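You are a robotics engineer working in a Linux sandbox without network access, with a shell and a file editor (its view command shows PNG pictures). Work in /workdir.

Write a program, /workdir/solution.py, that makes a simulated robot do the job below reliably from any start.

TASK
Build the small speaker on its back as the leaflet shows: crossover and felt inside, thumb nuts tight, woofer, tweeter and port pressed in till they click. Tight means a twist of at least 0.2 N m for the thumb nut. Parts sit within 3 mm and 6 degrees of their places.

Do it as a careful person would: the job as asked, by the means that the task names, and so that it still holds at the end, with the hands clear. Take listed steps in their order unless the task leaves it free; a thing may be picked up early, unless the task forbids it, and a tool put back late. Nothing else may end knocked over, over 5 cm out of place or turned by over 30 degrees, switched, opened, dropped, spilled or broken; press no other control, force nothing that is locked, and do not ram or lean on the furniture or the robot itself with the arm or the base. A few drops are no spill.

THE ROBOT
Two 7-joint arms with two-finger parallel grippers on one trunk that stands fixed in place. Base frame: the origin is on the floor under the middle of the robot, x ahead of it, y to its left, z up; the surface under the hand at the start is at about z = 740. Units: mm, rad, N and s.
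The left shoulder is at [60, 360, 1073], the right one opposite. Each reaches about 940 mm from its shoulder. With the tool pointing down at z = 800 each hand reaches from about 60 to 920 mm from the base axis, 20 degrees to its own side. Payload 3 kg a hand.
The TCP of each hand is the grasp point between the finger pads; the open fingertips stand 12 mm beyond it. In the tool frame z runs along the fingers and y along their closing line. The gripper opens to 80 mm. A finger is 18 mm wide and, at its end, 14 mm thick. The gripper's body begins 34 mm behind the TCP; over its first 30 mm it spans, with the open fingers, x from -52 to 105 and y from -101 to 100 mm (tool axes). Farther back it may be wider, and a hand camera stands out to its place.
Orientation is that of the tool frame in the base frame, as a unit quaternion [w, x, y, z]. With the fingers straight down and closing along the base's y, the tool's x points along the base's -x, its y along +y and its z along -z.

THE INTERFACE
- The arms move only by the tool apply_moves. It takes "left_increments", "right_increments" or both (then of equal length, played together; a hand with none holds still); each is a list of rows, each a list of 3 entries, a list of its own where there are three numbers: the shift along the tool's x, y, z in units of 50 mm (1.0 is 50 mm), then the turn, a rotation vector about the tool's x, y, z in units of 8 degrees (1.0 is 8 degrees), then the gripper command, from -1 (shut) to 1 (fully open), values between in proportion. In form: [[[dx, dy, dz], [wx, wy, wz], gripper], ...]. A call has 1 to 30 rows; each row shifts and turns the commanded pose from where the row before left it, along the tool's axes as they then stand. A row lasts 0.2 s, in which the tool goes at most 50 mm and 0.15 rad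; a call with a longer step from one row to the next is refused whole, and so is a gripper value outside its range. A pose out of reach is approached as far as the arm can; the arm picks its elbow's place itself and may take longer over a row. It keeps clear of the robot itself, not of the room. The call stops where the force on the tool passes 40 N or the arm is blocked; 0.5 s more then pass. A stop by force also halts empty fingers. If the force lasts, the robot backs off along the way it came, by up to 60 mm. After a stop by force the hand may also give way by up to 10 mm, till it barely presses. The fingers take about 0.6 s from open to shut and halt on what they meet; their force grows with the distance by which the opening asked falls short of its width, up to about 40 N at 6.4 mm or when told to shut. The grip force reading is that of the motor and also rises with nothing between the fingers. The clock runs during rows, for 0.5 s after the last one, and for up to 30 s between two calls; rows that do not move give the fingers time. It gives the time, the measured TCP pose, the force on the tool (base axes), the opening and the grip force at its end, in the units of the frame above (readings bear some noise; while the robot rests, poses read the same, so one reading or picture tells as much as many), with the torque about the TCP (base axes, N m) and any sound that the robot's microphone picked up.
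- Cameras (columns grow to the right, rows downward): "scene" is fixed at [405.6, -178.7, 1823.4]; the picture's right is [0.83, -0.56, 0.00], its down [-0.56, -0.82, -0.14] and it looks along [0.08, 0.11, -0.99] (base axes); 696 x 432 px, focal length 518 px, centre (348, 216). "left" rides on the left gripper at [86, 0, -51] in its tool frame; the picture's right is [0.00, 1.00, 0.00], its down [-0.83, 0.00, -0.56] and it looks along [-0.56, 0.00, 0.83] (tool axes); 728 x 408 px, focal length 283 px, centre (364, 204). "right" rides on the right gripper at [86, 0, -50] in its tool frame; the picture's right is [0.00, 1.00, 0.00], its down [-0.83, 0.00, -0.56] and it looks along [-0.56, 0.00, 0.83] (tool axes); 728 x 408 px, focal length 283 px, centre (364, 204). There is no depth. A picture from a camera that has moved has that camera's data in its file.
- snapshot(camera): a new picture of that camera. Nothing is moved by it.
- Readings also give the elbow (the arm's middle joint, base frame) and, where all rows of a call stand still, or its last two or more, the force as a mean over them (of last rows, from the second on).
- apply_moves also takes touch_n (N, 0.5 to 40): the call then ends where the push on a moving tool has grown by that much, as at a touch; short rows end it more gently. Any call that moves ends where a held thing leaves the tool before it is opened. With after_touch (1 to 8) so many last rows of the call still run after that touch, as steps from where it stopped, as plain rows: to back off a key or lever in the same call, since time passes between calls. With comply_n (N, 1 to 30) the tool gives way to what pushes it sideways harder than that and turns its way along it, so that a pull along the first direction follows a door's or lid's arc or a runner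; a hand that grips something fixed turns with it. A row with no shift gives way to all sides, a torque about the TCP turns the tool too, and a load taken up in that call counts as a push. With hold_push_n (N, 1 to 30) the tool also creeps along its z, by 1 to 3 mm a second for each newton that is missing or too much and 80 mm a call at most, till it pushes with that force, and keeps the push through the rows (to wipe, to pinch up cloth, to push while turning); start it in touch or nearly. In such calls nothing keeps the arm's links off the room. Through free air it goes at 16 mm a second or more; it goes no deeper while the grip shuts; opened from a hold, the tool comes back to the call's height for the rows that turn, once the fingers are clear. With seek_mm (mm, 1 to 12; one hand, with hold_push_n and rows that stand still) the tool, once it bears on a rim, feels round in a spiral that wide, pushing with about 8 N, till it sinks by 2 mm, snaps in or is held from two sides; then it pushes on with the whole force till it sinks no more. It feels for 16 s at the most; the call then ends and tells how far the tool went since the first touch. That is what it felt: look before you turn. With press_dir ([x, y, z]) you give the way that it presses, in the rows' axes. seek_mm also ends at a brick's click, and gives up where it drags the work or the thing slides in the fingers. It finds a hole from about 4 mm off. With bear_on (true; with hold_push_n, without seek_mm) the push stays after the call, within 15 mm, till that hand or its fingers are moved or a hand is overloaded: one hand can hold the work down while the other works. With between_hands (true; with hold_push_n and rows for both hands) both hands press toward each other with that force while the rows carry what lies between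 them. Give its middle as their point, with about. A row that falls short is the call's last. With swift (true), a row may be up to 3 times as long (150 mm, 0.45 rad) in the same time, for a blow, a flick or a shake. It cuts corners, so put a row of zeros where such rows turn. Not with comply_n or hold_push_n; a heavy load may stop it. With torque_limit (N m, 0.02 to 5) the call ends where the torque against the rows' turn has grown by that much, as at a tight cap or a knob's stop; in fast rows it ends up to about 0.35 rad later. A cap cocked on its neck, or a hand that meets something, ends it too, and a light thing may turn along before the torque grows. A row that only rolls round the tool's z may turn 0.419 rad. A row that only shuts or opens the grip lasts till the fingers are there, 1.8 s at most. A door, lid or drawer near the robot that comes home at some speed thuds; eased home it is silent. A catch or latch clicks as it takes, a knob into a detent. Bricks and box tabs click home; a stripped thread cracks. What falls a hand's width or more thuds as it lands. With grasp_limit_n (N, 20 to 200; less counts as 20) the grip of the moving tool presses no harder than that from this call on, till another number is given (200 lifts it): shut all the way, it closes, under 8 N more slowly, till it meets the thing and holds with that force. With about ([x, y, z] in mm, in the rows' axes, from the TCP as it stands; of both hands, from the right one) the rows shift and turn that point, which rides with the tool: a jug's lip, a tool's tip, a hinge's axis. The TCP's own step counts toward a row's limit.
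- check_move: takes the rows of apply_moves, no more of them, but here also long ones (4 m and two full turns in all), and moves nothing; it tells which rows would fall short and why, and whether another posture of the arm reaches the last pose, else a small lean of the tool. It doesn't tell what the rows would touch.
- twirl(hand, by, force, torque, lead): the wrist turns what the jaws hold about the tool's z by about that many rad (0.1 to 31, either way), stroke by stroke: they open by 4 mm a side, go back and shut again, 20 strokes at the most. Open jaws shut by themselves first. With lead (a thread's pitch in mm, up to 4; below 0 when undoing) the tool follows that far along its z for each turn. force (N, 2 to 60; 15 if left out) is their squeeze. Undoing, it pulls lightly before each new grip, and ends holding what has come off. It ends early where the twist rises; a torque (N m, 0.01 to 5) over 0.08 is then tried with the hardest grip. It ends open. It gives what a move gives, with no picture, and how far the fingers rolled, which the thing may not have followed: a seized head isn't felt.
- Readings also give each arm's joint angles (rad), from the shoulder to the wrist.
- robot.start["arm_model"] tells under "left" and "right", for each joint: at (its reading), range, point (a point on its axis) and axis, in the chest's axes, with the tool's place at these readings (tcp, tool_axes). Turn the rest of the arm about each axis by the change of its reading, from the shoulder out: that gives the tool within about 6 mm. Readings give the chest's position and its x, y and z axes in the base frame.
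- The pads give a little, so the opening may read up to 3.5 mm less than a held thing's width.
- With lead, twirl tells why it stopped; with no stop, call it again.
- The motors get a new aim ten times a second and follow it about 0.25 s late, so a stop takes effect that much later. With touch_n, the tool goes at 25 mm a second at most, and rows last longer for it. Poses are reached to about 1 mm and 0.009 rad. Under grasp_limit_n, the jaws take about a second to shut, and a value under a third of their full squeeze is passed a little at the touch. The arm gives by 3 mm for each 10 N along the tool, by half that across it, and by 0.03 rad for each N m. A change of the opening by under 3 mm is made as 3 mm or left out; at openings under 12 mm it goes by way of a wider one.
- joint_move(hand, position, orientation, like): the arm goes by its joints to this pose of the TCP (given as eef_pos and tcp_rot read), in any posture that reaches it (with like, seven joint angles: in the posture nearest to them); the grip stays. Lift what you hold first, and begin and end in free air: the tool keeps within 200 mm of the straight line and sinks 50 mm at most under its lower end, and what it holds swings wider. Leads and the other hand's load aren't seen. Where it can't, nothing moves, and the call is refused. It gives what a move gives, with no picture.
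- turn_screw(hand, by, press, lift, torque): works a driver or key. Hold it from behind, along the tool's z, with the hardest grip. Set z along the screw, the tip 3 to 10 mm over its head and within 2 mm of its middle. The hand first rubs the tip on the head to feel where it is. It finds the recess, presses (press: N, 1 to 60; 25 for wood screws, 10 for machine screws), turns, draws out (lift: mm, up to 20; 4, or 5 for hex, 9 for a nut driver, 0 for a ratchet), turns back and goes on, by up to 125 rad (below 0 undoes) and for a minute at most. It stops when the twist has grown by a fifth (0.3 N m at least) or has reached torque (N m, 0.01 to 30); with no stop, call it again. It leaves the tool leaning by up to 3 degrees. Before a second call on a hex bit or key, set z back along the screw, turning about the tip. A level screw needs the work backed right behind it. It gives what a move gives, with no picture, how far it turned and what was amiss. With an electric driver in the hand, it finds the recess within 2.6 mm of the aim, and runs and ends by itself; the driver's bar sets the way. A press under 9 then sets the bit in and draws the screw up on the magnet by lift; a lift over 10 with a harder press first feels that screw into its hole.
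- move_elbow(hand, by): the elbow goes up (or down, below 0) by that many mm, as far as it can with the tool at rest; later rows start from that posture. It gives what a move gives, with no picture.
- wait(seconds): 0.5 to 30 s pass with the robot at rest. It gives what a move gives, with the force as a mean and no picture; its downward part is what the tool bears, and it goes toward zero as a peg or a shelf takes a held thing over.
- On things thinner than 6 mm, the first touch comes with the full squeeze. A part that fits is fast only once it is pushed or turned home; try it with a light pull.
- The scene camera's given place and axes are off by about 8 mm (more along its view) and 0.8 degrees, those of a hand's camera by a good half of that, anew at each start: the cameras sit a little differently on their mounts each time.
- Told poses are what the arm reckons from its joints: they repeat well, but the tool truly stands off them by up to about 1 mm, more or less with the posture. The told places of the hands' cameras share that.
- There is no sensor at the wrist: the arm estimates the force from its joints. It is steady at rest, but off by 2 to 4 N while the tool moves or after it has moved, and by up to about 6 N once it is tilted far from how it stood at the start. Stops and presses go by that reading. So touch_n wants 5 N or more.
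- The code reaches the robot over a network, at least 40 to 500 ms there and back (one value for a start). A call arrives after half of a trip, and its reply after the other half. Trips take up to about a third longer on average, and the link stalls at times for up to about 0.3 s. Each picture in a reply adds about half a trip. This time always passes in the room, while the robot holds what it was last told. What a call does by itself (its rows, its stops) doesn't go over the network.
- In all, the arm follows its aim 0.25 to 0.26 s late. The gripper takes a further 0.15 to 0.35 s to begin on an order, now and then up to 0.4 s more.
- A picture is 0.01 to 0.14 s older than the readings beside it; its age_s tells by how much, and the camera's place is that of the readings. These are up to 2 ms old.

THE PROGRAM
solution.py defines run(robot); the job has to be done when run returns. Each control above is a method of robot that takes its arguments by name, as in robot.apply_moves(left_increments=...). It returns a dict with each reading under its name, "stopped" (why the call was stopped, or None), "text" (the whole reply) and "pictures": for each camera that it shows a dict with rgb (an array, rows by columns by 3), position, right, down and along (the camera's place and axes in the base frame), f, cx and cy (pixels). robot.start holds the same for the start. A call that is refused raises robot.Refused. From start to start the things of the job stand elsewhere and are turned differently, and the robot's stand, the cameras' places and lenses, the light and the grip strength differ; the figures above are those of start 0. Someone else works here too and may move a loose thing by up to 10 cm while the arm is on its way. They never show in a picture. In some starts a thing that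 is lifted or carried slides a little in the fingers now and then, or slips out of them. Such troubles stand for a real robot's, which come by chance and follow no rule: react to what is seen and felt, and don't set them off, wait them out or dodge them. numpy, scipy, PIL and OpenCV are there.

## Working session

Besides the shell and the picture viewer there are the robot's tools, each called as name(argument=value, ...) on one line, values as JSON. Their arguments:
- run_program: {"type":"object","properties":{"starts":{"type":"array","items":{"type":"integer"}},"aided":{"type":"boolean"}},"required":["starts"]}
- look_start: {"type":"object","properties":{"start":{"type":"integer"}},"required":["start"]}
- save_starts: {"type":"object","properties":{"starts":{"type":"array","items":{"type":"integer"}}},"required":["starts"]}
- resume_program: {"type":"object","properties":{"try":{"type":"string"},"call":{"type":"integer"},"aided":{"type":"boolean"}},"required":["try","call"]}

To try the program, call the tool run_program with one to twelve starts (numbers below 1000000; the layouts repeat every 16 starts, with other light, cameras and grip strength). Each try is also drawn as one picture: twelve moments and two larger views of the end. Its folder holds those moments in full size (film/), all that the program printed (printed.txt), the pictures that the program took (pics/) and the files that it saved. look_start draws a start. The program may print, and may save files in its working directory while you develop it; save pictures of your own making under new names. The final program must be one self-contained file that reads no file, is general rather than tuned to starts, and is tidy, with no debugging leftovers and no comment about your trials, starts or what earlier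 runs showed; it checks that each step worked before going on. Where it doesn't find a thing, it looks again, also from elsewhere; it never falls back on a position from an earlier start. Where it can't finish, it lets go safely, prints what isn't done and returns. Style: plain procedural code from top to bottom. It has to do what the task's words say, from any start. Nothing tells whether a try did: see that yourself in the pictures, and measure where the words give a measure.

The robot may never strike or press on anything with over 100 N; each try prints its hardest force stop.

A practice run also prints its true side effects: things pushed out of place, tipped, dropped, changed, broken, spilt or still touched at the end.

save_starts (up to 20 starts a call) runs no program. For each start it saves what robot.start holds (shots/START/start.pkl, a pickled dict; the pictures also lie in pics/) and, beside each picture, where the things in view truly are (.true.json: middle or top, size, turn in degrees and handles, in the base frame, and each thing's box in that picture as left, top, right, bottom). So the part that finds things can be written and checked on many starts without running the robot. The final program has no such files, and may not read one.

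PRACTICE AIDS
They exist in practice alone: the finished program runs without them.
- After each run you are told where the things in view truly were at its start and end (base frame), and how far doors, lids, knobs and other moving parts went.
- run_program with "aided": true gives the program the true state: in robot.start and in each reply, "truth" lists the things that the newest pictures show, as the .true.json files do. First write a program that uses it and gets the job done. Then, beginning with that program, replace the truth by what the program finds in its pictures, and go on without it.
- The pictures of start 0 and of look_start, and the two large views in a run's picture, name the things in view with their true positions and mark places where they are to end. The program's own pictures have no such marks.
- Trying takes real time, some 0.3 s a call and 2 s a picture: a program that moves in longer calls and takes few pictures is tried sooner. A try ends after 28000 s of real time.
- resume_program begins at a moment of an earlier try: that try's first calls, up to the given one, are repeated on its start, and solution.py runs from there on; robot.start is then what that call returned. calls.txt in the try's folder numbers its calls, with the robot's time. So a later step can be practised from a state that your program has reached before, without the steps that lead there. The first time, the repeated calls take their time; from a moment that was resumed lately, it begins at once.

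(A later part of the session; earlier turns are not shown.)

```bash
cd /workdir && wc -l a_base.py b_see.py c_plan.py d_work.py z_dev.py && cat build.sh && cat a_base.py
```

```text
  366 a_base.py
  316 b_see.py
  236 c_plan.py
  584 d_work.py
   60 z_dev.py
 1562 total
#!/bin/bash
# ./build.sh [extra.py] -> dev build ; ./build.sh final -> stripped
if [ "$1" = final ]; then cat a_base.py b_see.py c_plan.py d_work.py | grep -v '#dev$' > solution.py
else cat a_base.py b_see.py c_plan.py d_work.py z_dev.py $1 > solution.py; fi
python -m pyflakes solution.py 2>/dev/null || python -m py_compile solution.py; wc -l solution.py
"""Builds the small speaker: crossover, felt, baffle, four thumb nuts, port, woofer and tweeter.

A pose is [x, y, z, yaw, lean along x, lean along y], in mm and degrees. For a hand it gives the TCP, with the
fingers straight down at no lean. For a thing it gives the middle of its foot, standing upright at no lean.
"""
from itertools import permutations

import cv2
import numpy as np
from scipy.optimize import least_squares
from scipy.spatial.transform import Rotation as Rot
import pickle  #dev
np.set_printoptions(precision=1, suppress=True, linewidth=200)  #dev

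TABLE = 740.0
DOWN = np.diag([-1.0, 1.0, -1.0])
SHOULDER = {'left': np.array([60.0, 360, 1073]), 'right': np.array([60.0, -360, 1073])}
PARK = {'left': [430, 380, 1050], 'right': [570, -370, 1030]}
CAM_AT = {'left': np.array([86.1, 0.1, -49.8]), 'right': np.array([86.1, -0.2, -50.8])}
CAM_AXES = Rot.from_euler('zy', [90, -34.12], degrees=True).as_matrix()

STATE = {}    # the robot, its last reply and the part in hand
AT = {}       # each hand's commanded pose
GAP = {}      # each hand's commanded opening
MOUNT = {}    # how each hand camera sits on its mount
TONE = {}     # each hand camera's black level and colour of the table
THINGS = []   # the speaker and all that is loose: name, pose x, and whether that pose is in doubt
FITTED = []   # names of the parts that are in the speaker
TURNED = {}   # how far the nut on each stud has been turned


# ---------------------------------------------------------------- shapes
# A shape is (x, y, half length in x, half length in y, corner radius); a solid adds its foot and top.

def disc(radius, x=0, y=0):
    return x, y, 0, 0, radius


BOX = (0, 0, 62, 98, 0)
STUDS = [(47, 83), (-47, -83), (-47, 83), (47, -83)]
SOLIDS = {
    'nut': [disc(12.3) + (4, 14), disc(7) + (0, 4)],
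    'port': [disc(15.5) + (28, 36), disc(10) + (0, 28)],
    'tweeter': [disc(21) + (16, 24), disc(14) + (0, 16)],
    'woofer': [disc(29) + (30, 38), disc(19.5) + (0, 30)],
    'crossover': [(0, 0, 35, 22, 0, 0, 1.6), disc(12) + (1.6, 28), (0, 17, 12, 3, 0, 1.6, 7), (0, -17, 12, 3, 0, 1.6, 7)],
    'felt': [(0, 0, 25, 30, 3, 0, 26)],
    'baffle': [BOX + (0, 9)],
    'cabinet': [BOX + (0, 12), (0, 104, 25, 6, 0, 20, 55)] + [(x, 0, 4, 98, 0, 0, 78) for x in (58, -58)]
    + [(0, y, 62, 4, 0, 0, 78) for y in (94, -94)] + [(*s, 6, 6, 0, 0, 78) for s in STUDS] + [disc(4, *s) + (78, 100) for s in STUDS],
    'speaker': [BOX + (0, 87), (0, 104, 25, 6, 0, 20, 55)] + [disc(12.3, *s) + (87, 101) for s in STUDS],
    'rest': [(0, -21, 50, 61, 0, 0, 22)],
    'rack': [(0, 0, 95, 125, 0, 0, 22), (0, 33, 60, 62, 18, 22, 75), (0, 33, 0, 62, 22, 75, 119)],
    'leaflet': [(0, 123 + z * 0.113, 210, 123 - z * 0.464, 0, z - 3, z) for z in range(3, 265, 3)],
}

# Edges that show in a picture: shape, height, and the side of the shape on which they show.
ALL, NEAR, FAR = 0, 1, -1
HOLES = {'woofer': disc(24.4, 0, -44), 'port': disc(11.6, 0, 12.2), 'tweeter': disc(16.5, 0, 58)}
EDGES = {
    'crossover': [((0, 0, 35, 22, 0), 1.6, FAR), ((0, 0, 35, 22, 0), 0.5, NEAR), (disc(12.3), 27.4, ALL),
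                  (disc(2.2, 27), 1, ALL), (disc(2.2, -27), 1, ALL)],
    'felt': [((0, 0, 27.2, 32.2, 0), 24.6, FAR), ((0, 0, 27.2, 32.2, 0), 1.2, NEAR)],
    'baffle': [(BOX, 9, FAR), (BOX, 0, NEAR)] + [(hole, z, side) for hole in HOLES.values() for z, side in ((9, NEAR), (0, FAR))],
    'cabinet': [(BOX, 77.6, ALL), (BOX, 2.4, NEAR), ((0, 0, 54, 90, 0), 77.6, ALL),
                (disc(4.5, 27, 46), 16, NEAR), (disc(4.5, -27, 46), 16, NEAR)],
}
WIRED_EDGES = EDGES['cabinet'][:3] + [((0, 46, 35, 22, 0), 17, ALL), (disc(12.3, 0, 46), 43.4, ALL)]
SUNK_FELT_EDGES = [((0, 0, 27.2, 32.2, 0), 25, ALL)]

# Radius and height of the rims of the round parts, from foot to top, and their tilt when they lie on their side.
PROFILES = {'nut': [(2.7, 0), (6.6, 0), (7, 4), (12.2, 4), (12.2, 14), (2.8, 14)],
            'port': [(9.4, 0), (10.6, 28), (15.3, 28), (15.3, 35.6), (12.5, 36)],
            'tweeter': [(14.4, 0), (15.6, 16), (20.9, 16), (20.6, 23.5), (8, 21.2)],
            'woofer': [(18.8, 0), (23.6, 30), (28.8, 30), (28, 38), (24, 38), (19.5, 36.3), (7.6, 31.3)],
            'stud': [(2.9, 0), (2.9, 10.8), (2.1, 11.8)]}
LYING = {'nut': 90, 'port': 79, 'tweeter': 68, 'woofer': 72}

# Colours that tell a thing: tint, height, shape, band of distances from the shape's edge, weight.
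LOOKS = {
    'nut': [('yellow', 14, disc(12), -7, 0, 0.7), ('yellow', 2, disc(10), -5, 0, 0.3), ('yellow', 10, disc(12), 5, 13, -1)],
    'port': [('red', 36, disc(15), -5, 0, 0.7), ('red', 10, disc(8), -9, 0, 0.3), ('red', 30, disc(15), 6, 16, -1)],
    'tweeter': [('grey', 22, disc(20), -8, 0, 1), ('grey', 20, disc(21), 6, 16, -1)],
    'woofer': [('yellow', 38, disc(28), -4, 0, 0.5), ('yellow', 33, disc(18), -10, 0, 0.6),
               ('yellow', 38, disc(22), -2, 1, -0.1), ('yellow', 34, disc(29), 6, 16, -1)],
    'upturned woofer': [('yellow', 8, disc(29), -5, 0, 1), ('yellow', 8, disc(29), 6, 16, -1), ('yellow', 38, disc(17), -99, 0, -0.5)],
    'crossover': [('green', 1, (0, 0, 35, 22, 0), -8, 0, 1.5), ('green', 1, (0, 0, 35, 22, 0), 3, 11, -1)],
    'felt': [('white', z, (0, 0, 28, 33, 0), *band) for z in (0, 26) for band in ((-12, 0, 0.7), (3, 13, -0.7))],
    'baffle': [('grey', 9, BOX, -14, 0, 1), ('grey', 9, BOX, 4, 16, -0.6),
               ('grey', 4, disc(18, 0, -44), -99, 0, -0.2), ('grey', 9, disc(25, 0, -44), 1, 9, 0.1),
               ('grey', 4, disc(11, 0, 58), -99, 0, -0.1), ('grey', 9, disc(17, 0, 58), 1, 9, 0.1)],
    'cabinet': [('brown', z, BOX, *band) for z in (2, 78) for band in ((-12, 0, 0.8), (3, 15, -0.7))]
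    + [('white', 16, disc(5, x, y), -9, 0, y / 400) for x in (27, -27) for y in (46, -46)],
    'rack': [('brown', 10, (0, 0, 95, 125, 0), -12, 0, 1.6), ('brown', 10, (0, 0, 95, 125, 0), 6, 20, -1.6)],
    'leaflet': [('white', 8, (0, 5, 206, 3, 0), -9, 0, 0.6), ('white', 0, (0, -12, 206, 8, 0), -9, 0, -0.6)]
    + [('white', z, (s * x, z * 0.577, 6, 6, 0), -9, 0, w) for z in (10, 60, 110) for s in (1, -1) for x, w in ((203, 0.1), (217, -0.1))],
}

# The turn after which a thing looks the same again; round things are not listed.
PERIOD = {'crossover': 180, 'felt': 180, 'baffle': 360, 'cabinet': 360}

# Grips: height of the TCP over the foot for fitting, height of the gripped waist, opening, width held.
GRIPS = {'crossover': (30, 22, 45, 23.4), 'felt': (28, 15, 76, 55.0), 'baffle': (6, 6, 78, 60.6), 'nut': (14.5, 10, 45, 23.3),
         'port': (42, 32, 50, 29.1), 'woofer': (44, 34, 78, 56.4), 'tweeter': (30, 20, 62, 40.5)}

# Where each part's foot ends, in the cabinet's frame.
SEATS = {'crossover': (0, 46, 16), 'felt': (0, -44, 12), 'baffle': (0, 0, 78),
         'port': (0, 12.2, 59), 'woofer': (0, -44, 57), 'tweeter': (0, 58, 71)}

THREAD = 2115   # how far a nut surely turns before it seats


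# ---------------------------------------------------------------- geometry

def turn(vector):
    return Rot.from_rotvec(np.radians(vector)).as_matrix()


def wrap(angle, period=360):
    return (angle + period / 2) % period - period / 2


def ramp(value, zero, one):
    return np.clip((value - zero) / (one - zero), 0, 1)


def unit(vectors):
    return vectors / (np.linalg.norm(vectors, axis=-1, keepdims=True) + 1e-9)


def pose(position, yaw=0.0):
    return np.r_[position, yaw, 0, 0].astype(float)


def at_height(q, z):
    return np.r_[q[:2], z, q[3:]]


def tilt(q):
    return np.hypot(q[..., 4], q[..., 5])


def attitude(q):
    return turn(q[..., [5, 4, 3]] * [1, -1, 0]) @ turn(q[..., 3:4] * [0, 0, 1])


def axes(q):
    return attitude(q) @ DOWN


def as_pose(position, rotation, near):
    """The pose with this attitude whose yaw lies within half a turn of near."""
    up = rotation[..., 2]
    lean = -unit(up[..., :2]) * np.degrees(np.arctan2(np.hypot(up[..., :1], up[..., 1:2]), up[..., 2:]))
    upright = turn(lean[..., [1, 0, 0]] * [-1, 1, 0]) @ rotation
    yaw = near + wrap(np.degrees(np.arctan2(upright[..., 1, 0], upright[..., 0, 0])) - near)
    return np.concatenate([position, yaw[..., None], lean], -1)


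def place(x, points):
    return np.asarray(points, float) @ attitude(x).T + x[:3]


def carried(q, before, after):
    """The pose q, taken along by something that moves from before to after."""
    spin = attitude(after) @ attitude(before).T
    position = after[..., :3] + (spin @ (q[..., :3, None] - before[:3, None]))[..., 0]
    return as_pose(position, spin @ attitude(q), q[..., 3] + after[..., 3] - before[3])


def apart(a, b):
    return np.linalg.norm(a[..., :2] - b[..., :2], axis=-1)


def grid(x0, x1, y0, y1, z, step):
    return np.stack(np.meshgrid(np.arange(x0, x1, step), np.arange(y0, y1, step), [z], indexing='ij'), -1)[:, :, 0]


def contour(shape, z, step=3.0):
    """Points on the sides of a rectangle or a circle, and their outward normals."""
    x, y, hx, hy, r = shape
    if hx:
        points, normals = [], []
        for n, out, along in (((1, 0), hx, hy), ((-1, 0), hx, hy), ((0, 1), hy, hx), ((0, -1), hy, hx)):
            t = np.linspace(1.5 - along, along - 1.5, int(np.clip(2 * along / step, 2, 24)))
            points.append(np.multiply(n, out + r) + np.outer(t, (-n[1], n[0])))
            normals.append([n] * len(t))
        points, normals = np.vstack(points), np.vstack(normals)
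    else:
        a = np.linspace(0, 2 * np.pi, int(np.clip(9 * r / step, 12, 48)), endpoint=False)
        normals = np.c_[np.cos(a), np.sin(a)]
        points = normals * r
    return np.c_[points + [x, y], np.full(len(points), z)], np.c_[normals, np.zeros(len(points))]


def rim(shape, z):
    """The corners of a polygon round a shape."""
    x, y, hx, hy, r = shape
    a = np.radians(np.arange(7.5, 360, 15))
    return np.c_[x + np.sign(np.cos(a)) * hx + r * np.cos(a), y + np.sign(np.sin(a)) * hy + r * np.sin(a), np.full(24, z)]


def corners(name, x):
    return place(x, np.vstack([rim(s[:5], z) for s in SOLIDS[name] for z in s[5:]]))


def footprint(name, x):
    """The outline of each of a thing's solids seen from above, at the height of its top."""
    for s in SOLIDS[name]:
        points = place(x, np.vstack([rim(s[:5], z) for z in s[5:]]))
        hull = cv2.convexHull(points[:, :2].astype(np.float32))[:, 0]
        yield np.c_[hull, np.full(len(hull), points[:, 2].max())]


def outside(shape, points):
    """Level distance of points from a shape's edge, negative within it."""
    x, y, hx, hy, r = shape
    a, b = abs(points[..., 0] - x) - hx, abs(points[..., 1] - y) - hy
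    return np.hypot(np.maximum(a, 0), np.maximum(b, 0)) + np.minimum(np.maximum(a, b), 0) - r


def cheapest(cost, low, high, count):
    """The row of numbers within bounds that costs least, by a random search that closes in."""
    dice = np.random.default_rng(0)
    choices = dice.uniform(low, high, (count, len(low)))
    for spread in 0.1, 0.07, 0.05, 0.03, 0.02, 0.01, 0.01:
        leaders = choices[np.argsort(cost(choices))[:20]]
        followers = np.repeat(leaders, 15, 0) + dice.normal(0, spread, (300, len(low))) * np.subtract(high, low)
        choices = np.vstack([leaders, np.clip(followers, low, high)])
    return leaders[0]


# ---------------------------------------------------------------- moving

def other(hand):
    return 'left' if hand == 'right' else 'right'


def reading(hand, what):
    return STATE['reply'][f'{hand}_{what}']


def measured(hand):
    tool = Rot.from_quat(np.roll(reading(hand, 'tcp_rot'), -1)).as_matrix()
    return as_pose(np.array(reading(hand, 'eef_pos')), tool @ DOWN, AT[hand][3] if hand in AT else 0)


def play(hand, rows, **options):
    """Runs rows of (shift, turn) in mm and degrees; returns why they stopped, or None."""
    rows = [[[float(v) / 50 for v in shift], [float(v) / 8 for v in spin], GAP[hand] / 40 - 1] for shift, spin in rows]
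    for i in range(0, len(rows), 30):
        STATE['reply'] = STATE['robot'].apply_moves(**{hand + '_increments': rows[i:i + 30]}, **options)
        trace(hand, len(rows), options)  #dev
        sounds = ' '.join(line for line in STATE['reply']['text'].split('\n') if line.startswith('heard'))
        STATE['clicked'] |= 'snap' in sounds or 'click' in sounds
        if STATE['reply']['stopped']:
            break
    return STATE['reply']['stopped']


def arrive(hand, q, stopped):
    """Notes where the hand is after a move to q; returns why it didn't get there, or None."""
    off = np.linalg.norm(measured(hand)[:3] - q[:3]) > 4
    AT[hand] = measured(hand) if stopped or off else np.array(q, float)
    return stopped or ('out of reach' if off and 'out of reach' in STATE['reply']['text'] else None)


def go(hand, *path, step=40.0, back_off=True, **options):
    """Moves straight through the given poses; returns why it stopped, or None. An arm that is blocked backs off."""
    poses = [AT[hand]]
    for q in path:
        d = q - poses[-1]
        n = max(1, int(np.ceil(max(np.linalg.norm(d[:3]) / step, (abs(d[3]) + tilt(d)) / 8))))
        poses += list(np.linspace(poses[-1], q, n + 1)[1:])
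    rows = [(axes(a).T @ (b - a)[:3], np.degrees(Rot.from_matrix(axes(a).T @ axes(b)).as_rotvec())) for a, b in zip(poses, poses[1:])]
    stopped = arrive(hand, poses[-1], play(hand, rows, **options))
    if back_off and 'blocked' in (stopped or ''):
        reached = np.linalg.norm(poses - AT[hand], axis=1).argmin()
        go(hand, poses[max(reached - 4, 0)], back_off=False)
    return stopped


def need(condition, trouble):
    if not condition:
        raise RuntimeError(trouble)


def move(hand, *path, **options):
    """A move that has to get through."""
    stopped = go(hand, *path, **options)
    need(not stopped, f'a move of the {hand} hand ended early: {stopped}')


def wrist(q):
    return q[..., :3] - 207 * axes(q)[..., 2]


def bearing(hand, point):
    return np.degrees(np.arctan2(point[..., 1] - SHOULDER[hand][1], point[..., 0] - SHOULDER[hand][0]))


def travel(hand, *path):
    """Moves through free air, then brings the elbow back over the arm: it wanders aside, toward the wall."""
    stopped = go(hand, *path)
    q, joints = path[-1], np.array(reading(hand, 'joint angles'))
    need(not stopped or stopped == 'out of reach' and min(q[2], AT[hand][2]) > 990, f'the {hand} hand did not get through: {stopped}')
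    ahead = np.radians(bearing(hand, wrist(q))) * (1 if hand == 'right' else -1)
    if stopped or abs(joints[0] - ahead) > 0.2:
        joints[[0, 2]] = ahead, 0
        try:
            STATE['reply'] = STATE['robot'].joint_move(hand=hand, position=q[:3].tolist(), like=joints.tolist(),
                                                       orientation=np.roll(Rot.from_matrix(axes(q)).as_quat(), 1).tolist())
            trace(hand, 0, 'joint')  #dev
            need(not arrive(hand, q, STATE['reply']['stopped']), f'the {hand} elbow met something')
        except STATE['robot'].Refused as reason:
            need(not stopped, f'the {hand} hand did not get through: {reason}')


def roll(hand, yaw, rate, **options):
    n = max(1, int(np.ceil(abs(yaw - AT[hand][3]) / rate)))
    rows = [((0, 0, 0), (0, 0, (AT[hand][3] - yaw) / n))] * n
    return arrive(hand, np.r_[AT[hand][:3], yaw, AT[hand][4:]], play(hand, rows, **options))


def stay(hand, rows=1, **options):
    return play(hand, [((0, 0, 0), (0, 0, 0))] * rows, **options)


def grip(hand, gap):
    GAP[hand] = gap
    arrive(hand, AT[hand], stay(hand))
    return reading(hand, 'grip_width')


def lower(hand, z, slack=3, touch=9):
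    """Goes down gently to z or to a touch; returns whether it came within slack of z.
    The force reading drifts, so a touch higher up counts only when it comes twice at one height."""
    last = np.inf
    while True:
        stopped = go(hand, at_height(AT[hand], z), step=5, touch_n=touch)
        reached = measured(hand)[2]
        if reached < z + slack or reached > last - 3 or stopped and 'as was asked' not in stopped:
            return reached < z + slack
        last = AT[hand][2] = reached
        move(hand, at_height(AT[hand], reached + 4))


def descend(hand, z, slack=3):
    """A gentle way down that has to get through. Later moves count from where the hand has truly settled."""
    need(lower(hand, z, slack), f"the {hand} hand did not get down: {STATE['reply']['stopped']}")
    AT[hand][:3] = measured(hand)[:3]


def rise(hand):
    """Goes straight up to where the hand and its load pass over everything but the leaflets."""
    z = 900 + 1.5 * tilt(AT[hand])
    if AT[hand][2] < z:
        move(hand, at_height(AT[hand], z), step=20)


def park(hand):
    rise(hand)
    if np.linalg.norm(AT[hand] - pose(PARK[hand])) > 20:
        travel(hand, at_height(AT[hand], max(AT[hand][2], 1000)), pose(PARK[hand]))
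```

```bash
cd /workdir && cat c_plan.py
```

```text
# ---------------------------------------------------------------- planning

def named(*names):
    return [t for t in THINGS if t['name'] in names]


def without(thing, things):
    return [t for t in things if t is not thing]


def small_parts():
    return named('crossover', 'felt', 'nut', 'port', 'woofer', 'tweeter')


def big_things():
    return named('cabinet', 'speaker', 'baffle', 'rest', 'rack', 'leaflet')


def speaker():
    """The cabinet, which goes by the name of speaker once it is closed."""
    return named('cabinet', 'speaker')[0]


def on_speaker(point, yaw=0):
    """A pose given in the cabinet's frame."""
    return pose(place(speaker()['x'], point), speaker()['x'][3] + yaw)


def gap_to(thing, points):
    """Level distance of points from a thing."""
    local = (points[..., :3] - thing['x'][:3]) @ turn([0, 0, thing['x'][3]])
    return np.min([outside(s[:5], local) for s in SOLIDS[thing['name']][:2]], 0)


def in_cabinet(x):
    return gap_to(speaker(), x) < -8 and x[2] < TABLE + 50


def distance_field(things, centre, half):
    """Signed distances from the things, in 3 mm cells over a square of the table."""
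    origin = np.r_[centre[:2] - half, TABLE]
    heights = np.full((int(half / 1.5) + 1,) * 2, -99, np.float32)
    tops = [top - origin for t in things for top in footprint(t['name'], t['x'])]
    for top in sorted(tops, key=lambda points: points[0, 2]):
        cv2.fillPoly(heights, [(top[:, 1::-1] / 3 * 16).round().astype(np.int32)], top[0, 2], shift=4)
    layers = []
    for z in range(0, 291, 3):
        solid = (heights > z).astype(np.uint8)
        level = cv2.distanceTransform(1 - solid, cv2.DIST_L2, 3) - cv2.distanceTransform(solid, cv2.DIST_L2, 3)
        level = 3 * np.clip(level, -30, 30) + 1.5 * solid
        layers.append(np.where(solid, np.maximum(level, z - heights), np.minimum(level - 1, z - heights)))
    return np.dstack(layers), origin


def hand_points(gap):
    """Points on the fingers and on the body of a hand, in the tool's frame."""
    fingers = [((0, s * (gap + thick) / 2, 9, thick / 2, 0), z) for s in (1, -1) for thick, z in ((15, 12), (17, 2), (21, -8), (26, -20))]
    palm = [((0, 0, half, 100, 0), z) for half, z in ((15, -34), (18, -44), (21, -58), (26, -80))]
    camera = [((-40, 0, 13, 17, 0), -45), ((-40, 0, 13, 17, 0), -70), ((66, 0, 37, 17, 0), -44), ((73, 0, 45, 17, 0), -64), ((73, 0, 45, 17, 0), -88)]
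    wrist = [(disc(48), z) for z in (-105, -135, -170, -205)]
    return [np.vstack([contour(shape, z, step)[0] for shape, z in part]) for part, step in ((fingers, 6), (palm + camera + wrist, 12))]


def forearm_points(hand, poses):
    """The middles of balls, 50 mm in radius, that fill the forearm's end. It bulges toward the other arm,
    but where the fingers point along the forearm the bulge may swing round, and is taken to hang down."""
    z, joint = axes(poses)[..., 2], wrist(poses)
    along = unit((joint - SHOULDER[hand]) * [1, 1, 0])
    for _ in range(3):
        out = unit(along - z * (along * z).sum(1, keepdims=True))
        arm = joint - 88 * out - SHOULDER[hand]
        length = np.linalg.norm(arm, axis=1, keepdims=True)
        pitch = np.arcsin(arm[:, 2:] / length) - np.arccos(np.minimum((length ** 2 + 47600) / (786 * length), 1)) - 0.21
        along = unit(arm * [1, 1, 0]) * np.cos(pitch) + [0, 0, 1] * np.sin(pitch)
    in_line = ramp((along * z).sum(1, keepdims=True), 0.9, 0.96)
    bulge = unit(np.cross(z, out) * (1 if hand == 'left' else -1) + 2 * in_line * unit(z * z[:, 2:] - [0, 0, 1]))
    return np.stack([SHOULDER[hand] + arm + bulge * aside - along * back for aside, back in ((0, 0), (45, 0), (85, 0), (65, 80))], 1)


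def clearance(field, hand, poses, gap):
    """How far hand and forearm stay from the things at each pose, and all but the fingers from the table."""
    distances, origin = field

    def distance(points):
        cells = np.clip((points - origin) / 3 + 0.5, 0, np.subtract(distances.shape, 1)).astype(int)
        return distances[cells[..., 0], cells[..., 1], cells[..., 2]].min(1)

    fingers, body = (poses[:, None, :3] + points @ axes(poses).transpose(0, 2, 1) for points in hand_points(gap))
    forearm = forearm_points(hand, poses)
    return np.min([distance(fingers), distance(body), distance(forearm) - 55, forearm[..., 2].min(1) - TABLE - 55,
                   2 * (body[..., 2].min(1) - TABLE - 3)], 0)


def stretch(hand, q):
    """The distance from the shoulder to the wrist, and how far the hand is rolled."""
    arm = ((q[..., :3] - SHOULDER[hand])[..., None] * axes(q)).sum(-2) - [0, 0, 207]
    rough = q[..., 3] - bearing(hand, q)
    return (np.hypot(arm[..., 2], np.hypot(arm[..., 0], arm[..., 1]) - 88),
            rough + wrap(np.degrees(np.arctan2(-arm[..., 1], -arm[..., 0])) - rough))


def strain(hand, q):
    """A cost for poses near the arm's limits, over 50 beyond them.
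    The arm also has to stay off the parked hand, and the right one off the wall."""
    length, rolled = stretch(hand, q)
    if hand == 'left':
        beyond = np.maximum(-204 - rolled, rolled - 112)
    else:
        beyond = np.max([-112 - rolled, q[..., 3] - np.minimum(115, 250 + q[..., 1] / 2), -450 - wrist(q)[..., 1]], 0)
    arm = np.linspace((wrist(q) + SHOULDER[hand]) / 2, wrist(q), 4)
    across = 165 - abs(wrist(q)[..., 1] - SHOULDER[other(hand)][1])
    beyond = np.max([beyond, across, length - 715, 210 - apart(arm, np.array(PARK[other(hand)])).min(0)], 0)
    cramped = np.maximum(300 + 5 * np.minimum(tilt(q), 40) - length, 0)
    return np.maximum(length - 698, 0) / 4 + cramped / 5 + abs(rolled) / 100 + (beyond > 0) * (50 + beyond)


def worth_of(room):
    return np.minimum(2 * room, 4 + 0.6 * np.minimum(room, 12))


def fitting_grasp(thing, things):
    """The best upright grasp by the right hand from which the part can be fitted: worth, hand, pose, clearance."""
    name, x = thing['name'], thing['x']
    height, _, gap, _ = GRIPS[name]
    yaws = x[3] + 90 + np.arange(-720, 720, 90 if name == 'crossover' else 180) if name in PERIOD else np.arange(-120, 120, 5)
    poses = np.array([pose(x[:3] + [0, 0, height], yaw) for yaw in yaws])
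    room = clearance(distance_field(without(thing, things), x, 180), 'right', poses, gap)
    worth = worth_of(room) - strain('right', poses)
    return worth.max(), 'right', poses[worth.argmax()], room[worth.argmax()]


def slanted_poses(thing, choices):
    """Grasps for choices of yaw, lean ahead, lean aside and shift off the middle, and a cost for each.
    The choices tell how the hand stands once the part is turned upright."""
    name, x = thing['name'], thing['x']
    yaw, lean, cant, shift = choices.T
    ahead = np.c_[np.cos(np.radians(yaw)), np.sin(np.radians(yaw))]
    poses = np.c_[ahead * shift[:, None], np.zeros(len(yaw)), yaw, ahead * lean[:, None] + ahead[:, ::-1] * [-1, 1] * cant[:, None]]
    waist = SOLIDS[name][0][6] / 2 if thing.get('cramped') else GRIPS[name][1]
    poses = carried(poses, np.zeros(6), np.r_[place(x, (0, 0, waist)), 0, x[4:] - righted(thing)[4:]])
    tools = axes(poses)
    poses[:, :3] -= tools[:, :, 2] * (4 + tilt(poses)[:, None] / 16)
    lowest = poses[:, 2] + (tools[:, 2] @ hand_points(GRIPS[name][2])[0].T).min(1)
    lift = np.maximum(0, corners(name, x)[:, 2].min() + 2.5 - lowest)
    poses[:, 2] = np.maximum(poses[:, 2] + lift, (TABLE + 49) * in_cabinet(x))
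    askew = abs(wrap(yaw - x[3], 90)) if name == 'felt' else 0
    return poses, np.maximum(abs(lean), tilt(poses)) / 10 + abs(cant) / 4 + abs(shift) / 12 + lift / 3 + np.maximum(lift - 8, 0) + askew / 6 + 50 * (askew > 20)


def any_grasp(thing, things):
    """The best grasp by either hand at any slant, to put a part somewhere handier: worth, hand, pose, clearance."""
    field = distance_field(without(thing, things), thing['x'], 330)
    gap, shift = GRIPS[thing['name']][2], 22 * (thing['name'] == 'felt')
    back, forth = (52, 24) if tilt(thing['x']) > 20 else (60, 28)
    best = []
    for hand in SHOULDER:
        def cost(choices):
            poses, costs = slanted_poses(thing, choices)
            costs = costs + strain(hand, poses) + 500
            likely = np.argsort(costs)[:max(60, (costs < 550).sum())][:2000]
            costs[likely] -= worth_of(clearance(field, hand, poses[likely], gap)) + 500
            return costs

        choice = cheapest(cost, [-245, -back, -12, -shift], [120, forth, 12, shift], 4000)[None]
        poses = slanted_poses(thing, choice)[0]
        best.append((-cost(choice)[0], hand, poses[0], clearance(field, hand, poses, gap)[0]))
    return max(best, key=lambda grasp: grasp[0])


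def righted(thing):
    """A part's pose on the table when it has been turned upright as far as one grasp can, or not at all if it lies cramped."""
    x = thing['x']
    angle = 0 if thing.get('cramped') else 76 if tilt(x) > 140 else 68
    x = np.r_[x[:4], x[4:] * max(0, 1 - angle / max(tilt(x), 1))]
    return at_height(x, x[2] + TABLE - corners(thing['name'], x)[:, 2].min())


def free_spot(thing, hand, grasp, things):
    """The hand's pose that sets a part down in the clear, within the right hand's reach."""
    spots = grid(400, 720, -400, 170, TABLE, 15).reshape(-1, 3)
    space = np.min([gap_to(t, spots) - 40 * (t['name'] in ('cabinet', 'speaker', 'rack', 'leaflet')) for t in things], 0)
    fitting = np.c_[spots + [0, 0, 20], np.zeros((len(spots), 3))]
    base = np.minimum(space, 75) - apart(spots, thing['x']) / 25 - np.maximum(abs(stretch('right', fitting)[0] - 525) - 145, 0)
    field = distance_field(things, np.array([560, -110]), 450)
    grasp = carried(grasp, thing['x'], righted(thing))
    best = []
    for angle in range(-90, 91, 15):
        poses = carried(grasp, pose([*thing['x'][:2], TABLE]), np.c_[spots, np.tile([angle, 0, 0], (len(spots), 1))])
        worth = base - 5 * strain(hand, poses) - abs(angle) / 30
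        likely = np.argsort(-worth)[:100]
        worth = worth[likely] + 4 * np.minimum(clearance(field, hand, poses[likely], GRIPS[thing['name']][2]), 14)
        best.append((worth.max(), poses[likely[worth.argmax()]]))
    return max(best, key=lambda spot: spot[0])[1]


def way_round(hand, start, end):
    """The poses through which to carry a part so that it passes over the speaker as little as can be."""
    x = speaker()['x']
    level = ((end[:3] - x[:3]) @ attitude(x))[1]
    stops = [place(x, (side, along, 0)) for side in (105, -105) for along in (140, level, -140)]
    stops = [q for q in (np.r_[stop[:2], end[2:]] for stop in stops) if strain(hand, q) < 50]

    def cost(way):
        legs = zip([start, *way], [*way, end])
        return sum(15 + apart(a, b) * (1 + 12 * np.mean(gap_to(speaker(), np.linspace(a, b, 40)) < 20)) for a, b in legs)

    return [*min((way for n in range(4) for way in permutations(stops, n)), key=cost), end]


def sweep(cabinet, goal):
    return [dict(name='cabinet', x=x) for x in np.linspace(cabinet['x'], goal, 5)]


def cabinet_goal():
    """Where the cabinet should stand, so that its studs are in reach and no part is stuck behind it,
    and the parts that are in the way of that."""
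    cabinet = speaker()
    fixed = without(cabinet, big_things())
    stuck = [t for t in small_parts() if fitting_grasp(t, big_things())[0] < 4 and any_grasp(t, big_things())[3] < 5]
    options = []
    for back, aside in [(0, 0)] + [(back, aside) for back in range(25, 176, 25) for aside in (0, -30, 30)]:
        goal = cabinet['x'] + pose([-back, aside, 0])
        way = sweep(cabinet, goal)
        studs = np.array([pose(place(goal, (*s, 100))) for s in STUDS])
        bumps = back and any(gap_to(t, place(w['x'], contour(BOX, 0)[0])).min() < 8 for t in fixed for w in way)
        in_way = [t for t in small_parts() if back and min(gap_to(w, t['x']) for w in way) < min(65, gap_to(cabinet, t['x']) - 5)]
        cost = back / 40 + abs(aside) / 40 + 2 * len(in_way) + 3 * (back > 0) + max(0, stretch('right', studs)[0].max() - 690)
        options.append((cost + 500 * bumps + 30 * sum(any(t is s for s in stuck) for t in in_way), goal, in_way))
    best = (np.inf,)
    for cost, goal, in_way in sorted(options, key=lambda option: option[0])[:10]:
        if cost < best[0]:
            cost += sum(25 for t in stuck if any_grasp(t, fixed + [dict(name='cabinet', x=goal)])[3] < 5)
            best = min(best, (cost, goal, in_way), key=lambda option: option[0])
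    return best[1:]
```

```bash
cd /workdir && sed -n 1,300p d_work.py
```

```text
# ---------------------------------------------------------------- looking over the table

def search_table(name, views, foot):
    step = {'cabinet': 4, 'baffle': 4, 'crossover': 3, 'felt': 3}.get(name, 2)
    return search(name, views, (320, 1000, -620, 300), foot, np.arange(0, PERIOD.get(name, 1), 6), step)


def take_stock(views):
    """Finds all things anew, the large ones first; returns the names of the parts that it didn't find."""
    found, missing = [], []
    for name, area in (('leaflet', (700, 1080, -380, 130)), ('leaflet', (700, 1080, 280, 680)), ('rack', (480, 920, 80, 480))):
        x, score = search(name, masked(views, found), area, TABLE, np.arange(-102, -77, 3), 4)
        if score > 0.4:
            found.append(dict(name=name, x=search(name, masked(views, found), around(x, 6), TABLE, x[3] + np.arange(-2, 3), 1.5)[0]))
    closed = 'baffle' in FITTED
    x, score = search_table('baffle' if closed else 'cabinet', masked(views, found), TABLE + 78 * closed)
    note('stock cabinet', x, score)  #dev
    if THINGS:
        last = speaker()['x']
        x[3] = last[3] + wrap(x[3] - last[3], 180)
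        if score < 0.4 or apart(x, last) < 8 and abs(x[3] - last[3]) < 5:
            x = last
    elif score < 0.4:
        return ['cabinet']
    found.append(dict(name='speaker' if closed else 'cabinet', x=at_height(x, TABLE)))
    for name, count in {'baffle': 1, 'woofer': 1, 'crossover': 1, 'felt': 1, 'port': 1, 'tweeter': 1, 'nut': 4}.items():
        for _ in range(count - FITTED.count(name)):
            x, score = search_table(name, masked(views, found), TABLE + 22 * (name == 'baffle'))
            note('stock', name, x, '%.2f' % score, off_truth(name, x))  #dev
            if score > 0.42:
                known = not THINGS or any(apart(t['x'], x) < 10 and not t['doubt'] for t in named(name))
                found.append(dict(name=name, x=x, doubt=not known))
            else:
                missing.append(name)
    THINGS[:] = found + named('rest')
    return missing


def lookalikes():
    """The things that a fallen part could be mistaken for."""
    nuts = [dict(name='nut', x=on_speaker((*stud, 87))) for stud in TURNED]
    drivers = [dict(name=name, x=on_speaker(SEATS[name])) for name in HOLES if name in FITTED]
    return small_parts() + named('leaflet', 'rack') + nuts + drivers


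def seek_fallen(name, views, lost):
    """Looks for a part in the cabinet and on top of things as well. One that doesn't show from afar,
    like the dark tweeter on the baffle, is to be examined under the place where it left the hand."""
    views = masked(views, lookalikes() + named('baffle', 'speaker') * (name == 'tweeter'))
    kinds = [kind for kind in LOOKS if kind.endswith(name)]
    x, score = max((search_table(kind, views, TABLE + foot) for kind in kinds for foot in (0, 12, 31, 60, 87)), key=lambda result: result[1])
    note('fallen', name, x, '%.2f' % score, off_truth(name, x))  #dev
    x = x if score > 0.28 or name not in lost else pose([*lost[name][:2], TABLE])
    if score > 0.15 or name in lost:
        on_top = 'baffle' in FITTED and gap_to(speaker(), x) < 0
        THINGS.append(dict(name=name, x=at_height(x, TABLE + 78) if on_top else x, doubt=True))


def survey():
    """Looks over the whole table, and from further places while something is missing."""
    tours = [{'left': [(400, 130, 0, 0), (720, 130, 0, 0)],
              'right': [(470, -330, 0, -20), (450, -60, 0, -20), (720, -60, 0, 0), (720, -320, 0, 0)]},
             {'left': [(330, 150, 0, 0), (620, 90, -90, 0)],
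              'right': [(420, -200, 0, -28), (560, -240, 90, 0), (760, -200, 80, 0), (700, -330, -90, 0)]}]
    views, lost = [], {t['name']: t['x'] for t in small_parts() if t['doubt']}
    for tour in tours:
        for hand, stops in tour.items():
            park(other(hand))
            rise(hand)
            GAP[hand] = 80
            move(hand, at_height(AT[hand], 1040))
            pictures = []
            for x, y, yaw, lean in stops:
                travel(hand, np.array([x, y, 1040, yaw, lean, 0.0]))
                pictures.append(snap(hand))
            if hand not in MOUNT:
                calibrate(hand, pictures)
                learn_tone(hand, [as_view(hand, p, 80) for p in pictures])
            views += [add_tints(hand, as_view(hand, p, 80)) for p in pictures]
        missing = take_stock(views)
        if not missing:
            break
    need('cabinet' not in missing, 'the cabinet was not found')
    for name in missing:
        seek_fallen(name, views, lost)


def locate_speaker(view):
    closed = 'baffle' in FITTED
    x = find('baffle' if closed else 'cabinet', view, at_height(speaker()['x'], TABLE + 78 * closed))
    need(x is not None, 'the cabinet is not where it was')
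    speaker()['x'] = at_height(x, TABLE)


def view_speaker():
    """Measures where the speaker stands, from high enough to see all of it; returns that view."""
    x = speaker()['x']
    q = handiest('right', [pose(x[:3] + [0, 0, 220], x[3] + half) for half in range(-630, 631, 180)])
    GAP['right'] = 80
    hover('right', carried(pose([-25, 0, 0]), pose([0, 0, 0]), q))
    view = look('right')
    locate_speaker(view)
    return view


def examine(thing):
    """Measures a part that may lie anyhow, from three sides, which differ from try to try."""
    name, x = thing['name'], thing['x']
    sides = np.array([-50, 0, 50]) + (0, 15, -15)[STATE['try'] % 3]

    def stops(hand):
        return np.array([pose(at_height(x, max(905, x[2] + 110))[:3] - turn([0, 0, yaw]) @ [40, 0, 0], yaw) for yaw in bearing(hand, x) + sides])

    hand = min(('right', 'left'), key=lambda side: strain(side, stops(side)).max() + 10 * (side == 'left'))
    GAP[hand] = 80
    views = []
    for q in stops(hand):
        hover(hand, q)
        views.append(look(hand))
    beside = [t for t in named('cabinet', 'speaker', 'baffle') if gap_to(t, x) > 0]
    views = masked(views, without(thing, lookalikes() + beside))
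    x = flat_pose(name, views, x) if name in PERIOD else round_pose(name, views, x)
    note('  raw', name, x)  #dev
    need(x is not None, f'the {name} could not be made out')
    for foot in (TABLE, TABLE + 22) if name == 'baffle' else (TABLE,):
        if tilt(x) < 4 and abs(x[2] - foot) < 7:
            x = fit(name, views, pose([*x[:2], foot], x[3]))[0]
    note('EXAMINE', name, x, off_truth(name, x))  #dev
    thing['x'] = x


# ---------------------------------------------------------------- picking up and putting down

def handiest(hand, poses):
    """Of some poses, the one that strains the arm least."""
    poses = np.array(poses)
    return poses[strain(hand, poses).argmin()]


def holding():
    held = STATE['held']
    return bool(held) and reading(held['hand'], 'grip_width') > 8 and reading(held['hand'], 'finger_force') > 5


def hover(hand, q):
    """Brings the hand over a pose, high enough to pass everything on the way."""
    park(other(hand))
    rise(hand)
    way = way_round(hand, AT[hand], q) if holding() and STATE['held']['thing']['name'] != 'baffle' else [q]
    poses = np.vstack([np.linspace(a, b, 15) for a, b in zip([AT[hand], *way], way)])
    field = distance_field(big_things(), np.array([650, -100]), 480)
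    for z in np.arange(900 + 1.5 * tilt(poses).max(), 1100, 20):
        poses[:, 2] = z
        if clearance(field, hand, poses, 80).min() > 15:
            break
    travel(hand, at_height(AT[hand], max(z, AT[hand][2])), *[at_height(stop, max(z, q[2])) for stop in way])
    note('hover', hand, q, len(way), 'err', measured(hand) - AT[hand], 'elbow', reading(hand, 'elbow'))  #dev


def pick(thing, hand, q):
    """Corrects the grasp q by a close look, unless the part has just been examined, and shuts the fingers on it."""
    name, examined = thing['name'], thing['doubt']
    GAP[hand] = GRIPS[name][2]
    hover(hand, q)
    thing['doubt'] = True
    if not examined:
        descend(hand, q[2] + (75 if name == 'baffle' else 30))
        x = find(name, look(hand), thing['x'])
        x = thing['x'] if x is None and STATE['try'] > 2 else x
        need(x is not None and apart(x, thing['x']) < 12, f'the {name} is not where it was')
        q, thing['x'] = carried(q, thing['x'], x), x
        move(hand, at_height(q, AT[hand][2]))
    descend(hand, q[2] - 5 * in_cabinet(thing['x']), slack=3 + tilt(q) / 8 + 5 * examined)
    STATE['held'] = dict(thing=thing, hand=hand, grasp=at_height(q, measured(hand)[2]))
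    width = grip(hand, 0)
    note('picked', name, hand, q, 'err', measured(hand) - q, 'width', width, reading(hand, 'force'))  #dev
    need(width > (12 if examined else GRIPS[name][3] - 4), f'the fingers missed the {name}')


def let_go(hand, gap):
    STATE['held'] = None
    grip(hand, gap)
    rise(hand)


def put_down(keep_free=()):
    """Sets the part in hand on a free spot of the table, or the baffle back on its rest."""
    thing, hand, grasp = (STATE['held'][key] for key in ('thing', 'hand', 'grasp'))
    rise(hand)
    if thing['name'] == 'baffle':
        q = baffle_grasp(at_height(named('rest')[0]['x'], TABLE + 22), grasp[3] - thing['x'][3])
    else:
        q = free_spot(thing, hand, grasp, without(thing, THINGS) + list(keep_free))
    hover(hand, q)
    lower(hand, q[2] + 8)
    lower(hand, q[2] - 3 * (tilt(thing['x']) > 0), slack=12, touch=6)
    note('put down', thing['name'], q, 'z', AT[hand][2], reading(hand, 'force'))  #dev
    need(holding(), f"the {thing['name']} slipped out")
    thing['x'] = at_height(pose(carried(thing['x'], grasp, q)[:3], thing['x'][3] + q[3] - grasp[3]), TABLE + 22 * (thing['name'] == 'baffle'))
    let_go(hand, GRIPS[thing['name']][2])


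def shift(thing, grasp, keep_free):
    doubt = thing['doubt']
    pick(thing, *grasp[1:3])
    put_down(keep_free)
    thing['doubt'] = doubt


def relocate(thing, keep_free=()):
    """Moves a part to where the right hand can take it upright, after any small part that hinders that.
    A toppled part with no room for the hand to turn it is only brought into the clear."""
    thing['cramped'] = False
    grasp = any_grasp(thing, THINGS)
    if grasp[0] < 1 and thing['name'] in PROFILES and tilt(thing['x']) > 20:
        thing['cramped'] = True
        plain = any_grasp(thing, THINGS)
        thing['cramped'] = plain[0] > grasp[0] + 2
        grasp = plain if thing['cramped'] else grasp
    if grasp[3] < 6:
        freer = any_grasp(thing, big_things())
        for part in without(thing, small_parts()):
            room = clearance(distance_field([part], thing['x'], 240), freer[1], freer[2][None], GRIPS[thing['name']][2])[0]
            if freer[3] > grasp[3] + 2 and room < 6:
                shift(part, any_grasp(part, THINGS), keep_free)
        grasp = any_grasp(thing, THINGS)
    note('relocate', thing['name'], thing['x'], 'CRAMPED' * int(thing['cramped']), '%.1f %s %s %.1f' % grasp)  #dev
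    need(grasp[0] > -45, f"no hand can get at the {thing['name']}")
    shift(thing, grasp, keep_free)


def place_cabinet():
    """Pulls the cabinet nearer by its end wall, where it is out of reach or shuts a part in."""
    goal, in_way = cabinet_goal()
    note('cabinet goal', goal - speaker()['x'], [t['name'] for t in in_way])  #dev
    if apart(goal, speaker()['x']) < 1:
        return
    for thing in in_way:
        relocate(thing, sweep(speaker(), goal))
    view_speaker()
    x = speaker()['x']
    wall = min(place(x, [(0, 94, 74), (0, -94, 74)]), key=lambda point: point[0])
    q = handiest('right', [pose(wall, x[3] + half) for half in range(-540, 541, 180)])
    GAP['right'] = 40
    hover('right', q)
    descend('right', q[2])
    need(4 < grip('right', 0) < 14, "the fingers missed the cabinet's wall")
    move('right', q + pose([*(goal - x)[:2], 0]), step=8)
    speaker()['x'] = pose(goal[:3], x[3])
    let_go('right', 40)
    view_speaker()


def baffle_grasp(x, yaw):
    """The fingers go into the woofer's and the tweeter's hole."""
    q = carried(pose((0, 11.4, GRIPS['baffle'][0]), yaw), pose([0, 0, 0]), x)
    return np.r_[q[:2], max(q[2], TABLE + 13.5), wrap(q[3]), q[4:]]


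def look_in_hand():
    """Measures the part in the right hand; returns the view with that part masked out."""
    held = STATE['held']
    thing, view = held['thing'], look('right')
    hand = np.r_[view['tcp'], AT['right'][3:]]
    guess = carried(thing['x'], held['grasp'], hand)
    x, match = fit(thing['name'], [view], guess)
    sunk = max(fit(thing['name'], [view], guess - pose([0, 0, depth]))[1] for depth in (4, 7, 11))
    note('in hand', thing['name'], x, 'moved', x - guess, 'match %.2f sunk %.2f' % (match, sunk), 'err', off_truth(thing['name'], x))  #dev
    need(holding() and match > max(0.2, sunk - 0.12), f"the {thing['name']} sits badly in the fingers")
    need('seen' not in held or apart(x, guess) < 3 and abs(x[3] - guess[3]) < 3, f"the {thing['name']} slid in the fingers")
    held.update(grasp=carried(hand, x, thing['x']), seen=True)
    return masked([view], [dict(thing, x=x)])[0]


def fetch(name):
    """Takes a part with the right hand, in the grasp from which it is fitted."""
    need(named(name), f'the {name} was not found')
    thing = max(named(name), key=lambda t: fitting_grasp(t, THINGS)[0])
    if name == 'baffle':
        if not named('rest'):
            THINGS.append(dict(name='rest', x=pose([*thing['x'][:2], TABLE], thing['x'][3])))
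        options = np.array([[baffle_grasp(x, half) for x in (thing['x'], on_speaker(SEATS[name]))] for half in (0, 180)])
        q = min(options, key=lambda both: strain('right', both).sum())[0]
    else:
        if fitting_grasp(thing, THINGS)[0] < 4:
            relocate(thing)
        q = fitting_grasp(thing, THINGS)[2]
    pick(thing, 'right', q)
    look_in_hand()


# ---------------------------------------------------------------- fitting the parts

def stroke_ends(point):
    """The yaws between which the right hand can roll over a point, whole eighths of a turn apart like the nut's flats."""
    high = min(100, 240 + point[1] / 2)
    return high, high - 45 * min(4, (high - bearing('right', point) + 105) // 45)


def over_seat(seat):
```

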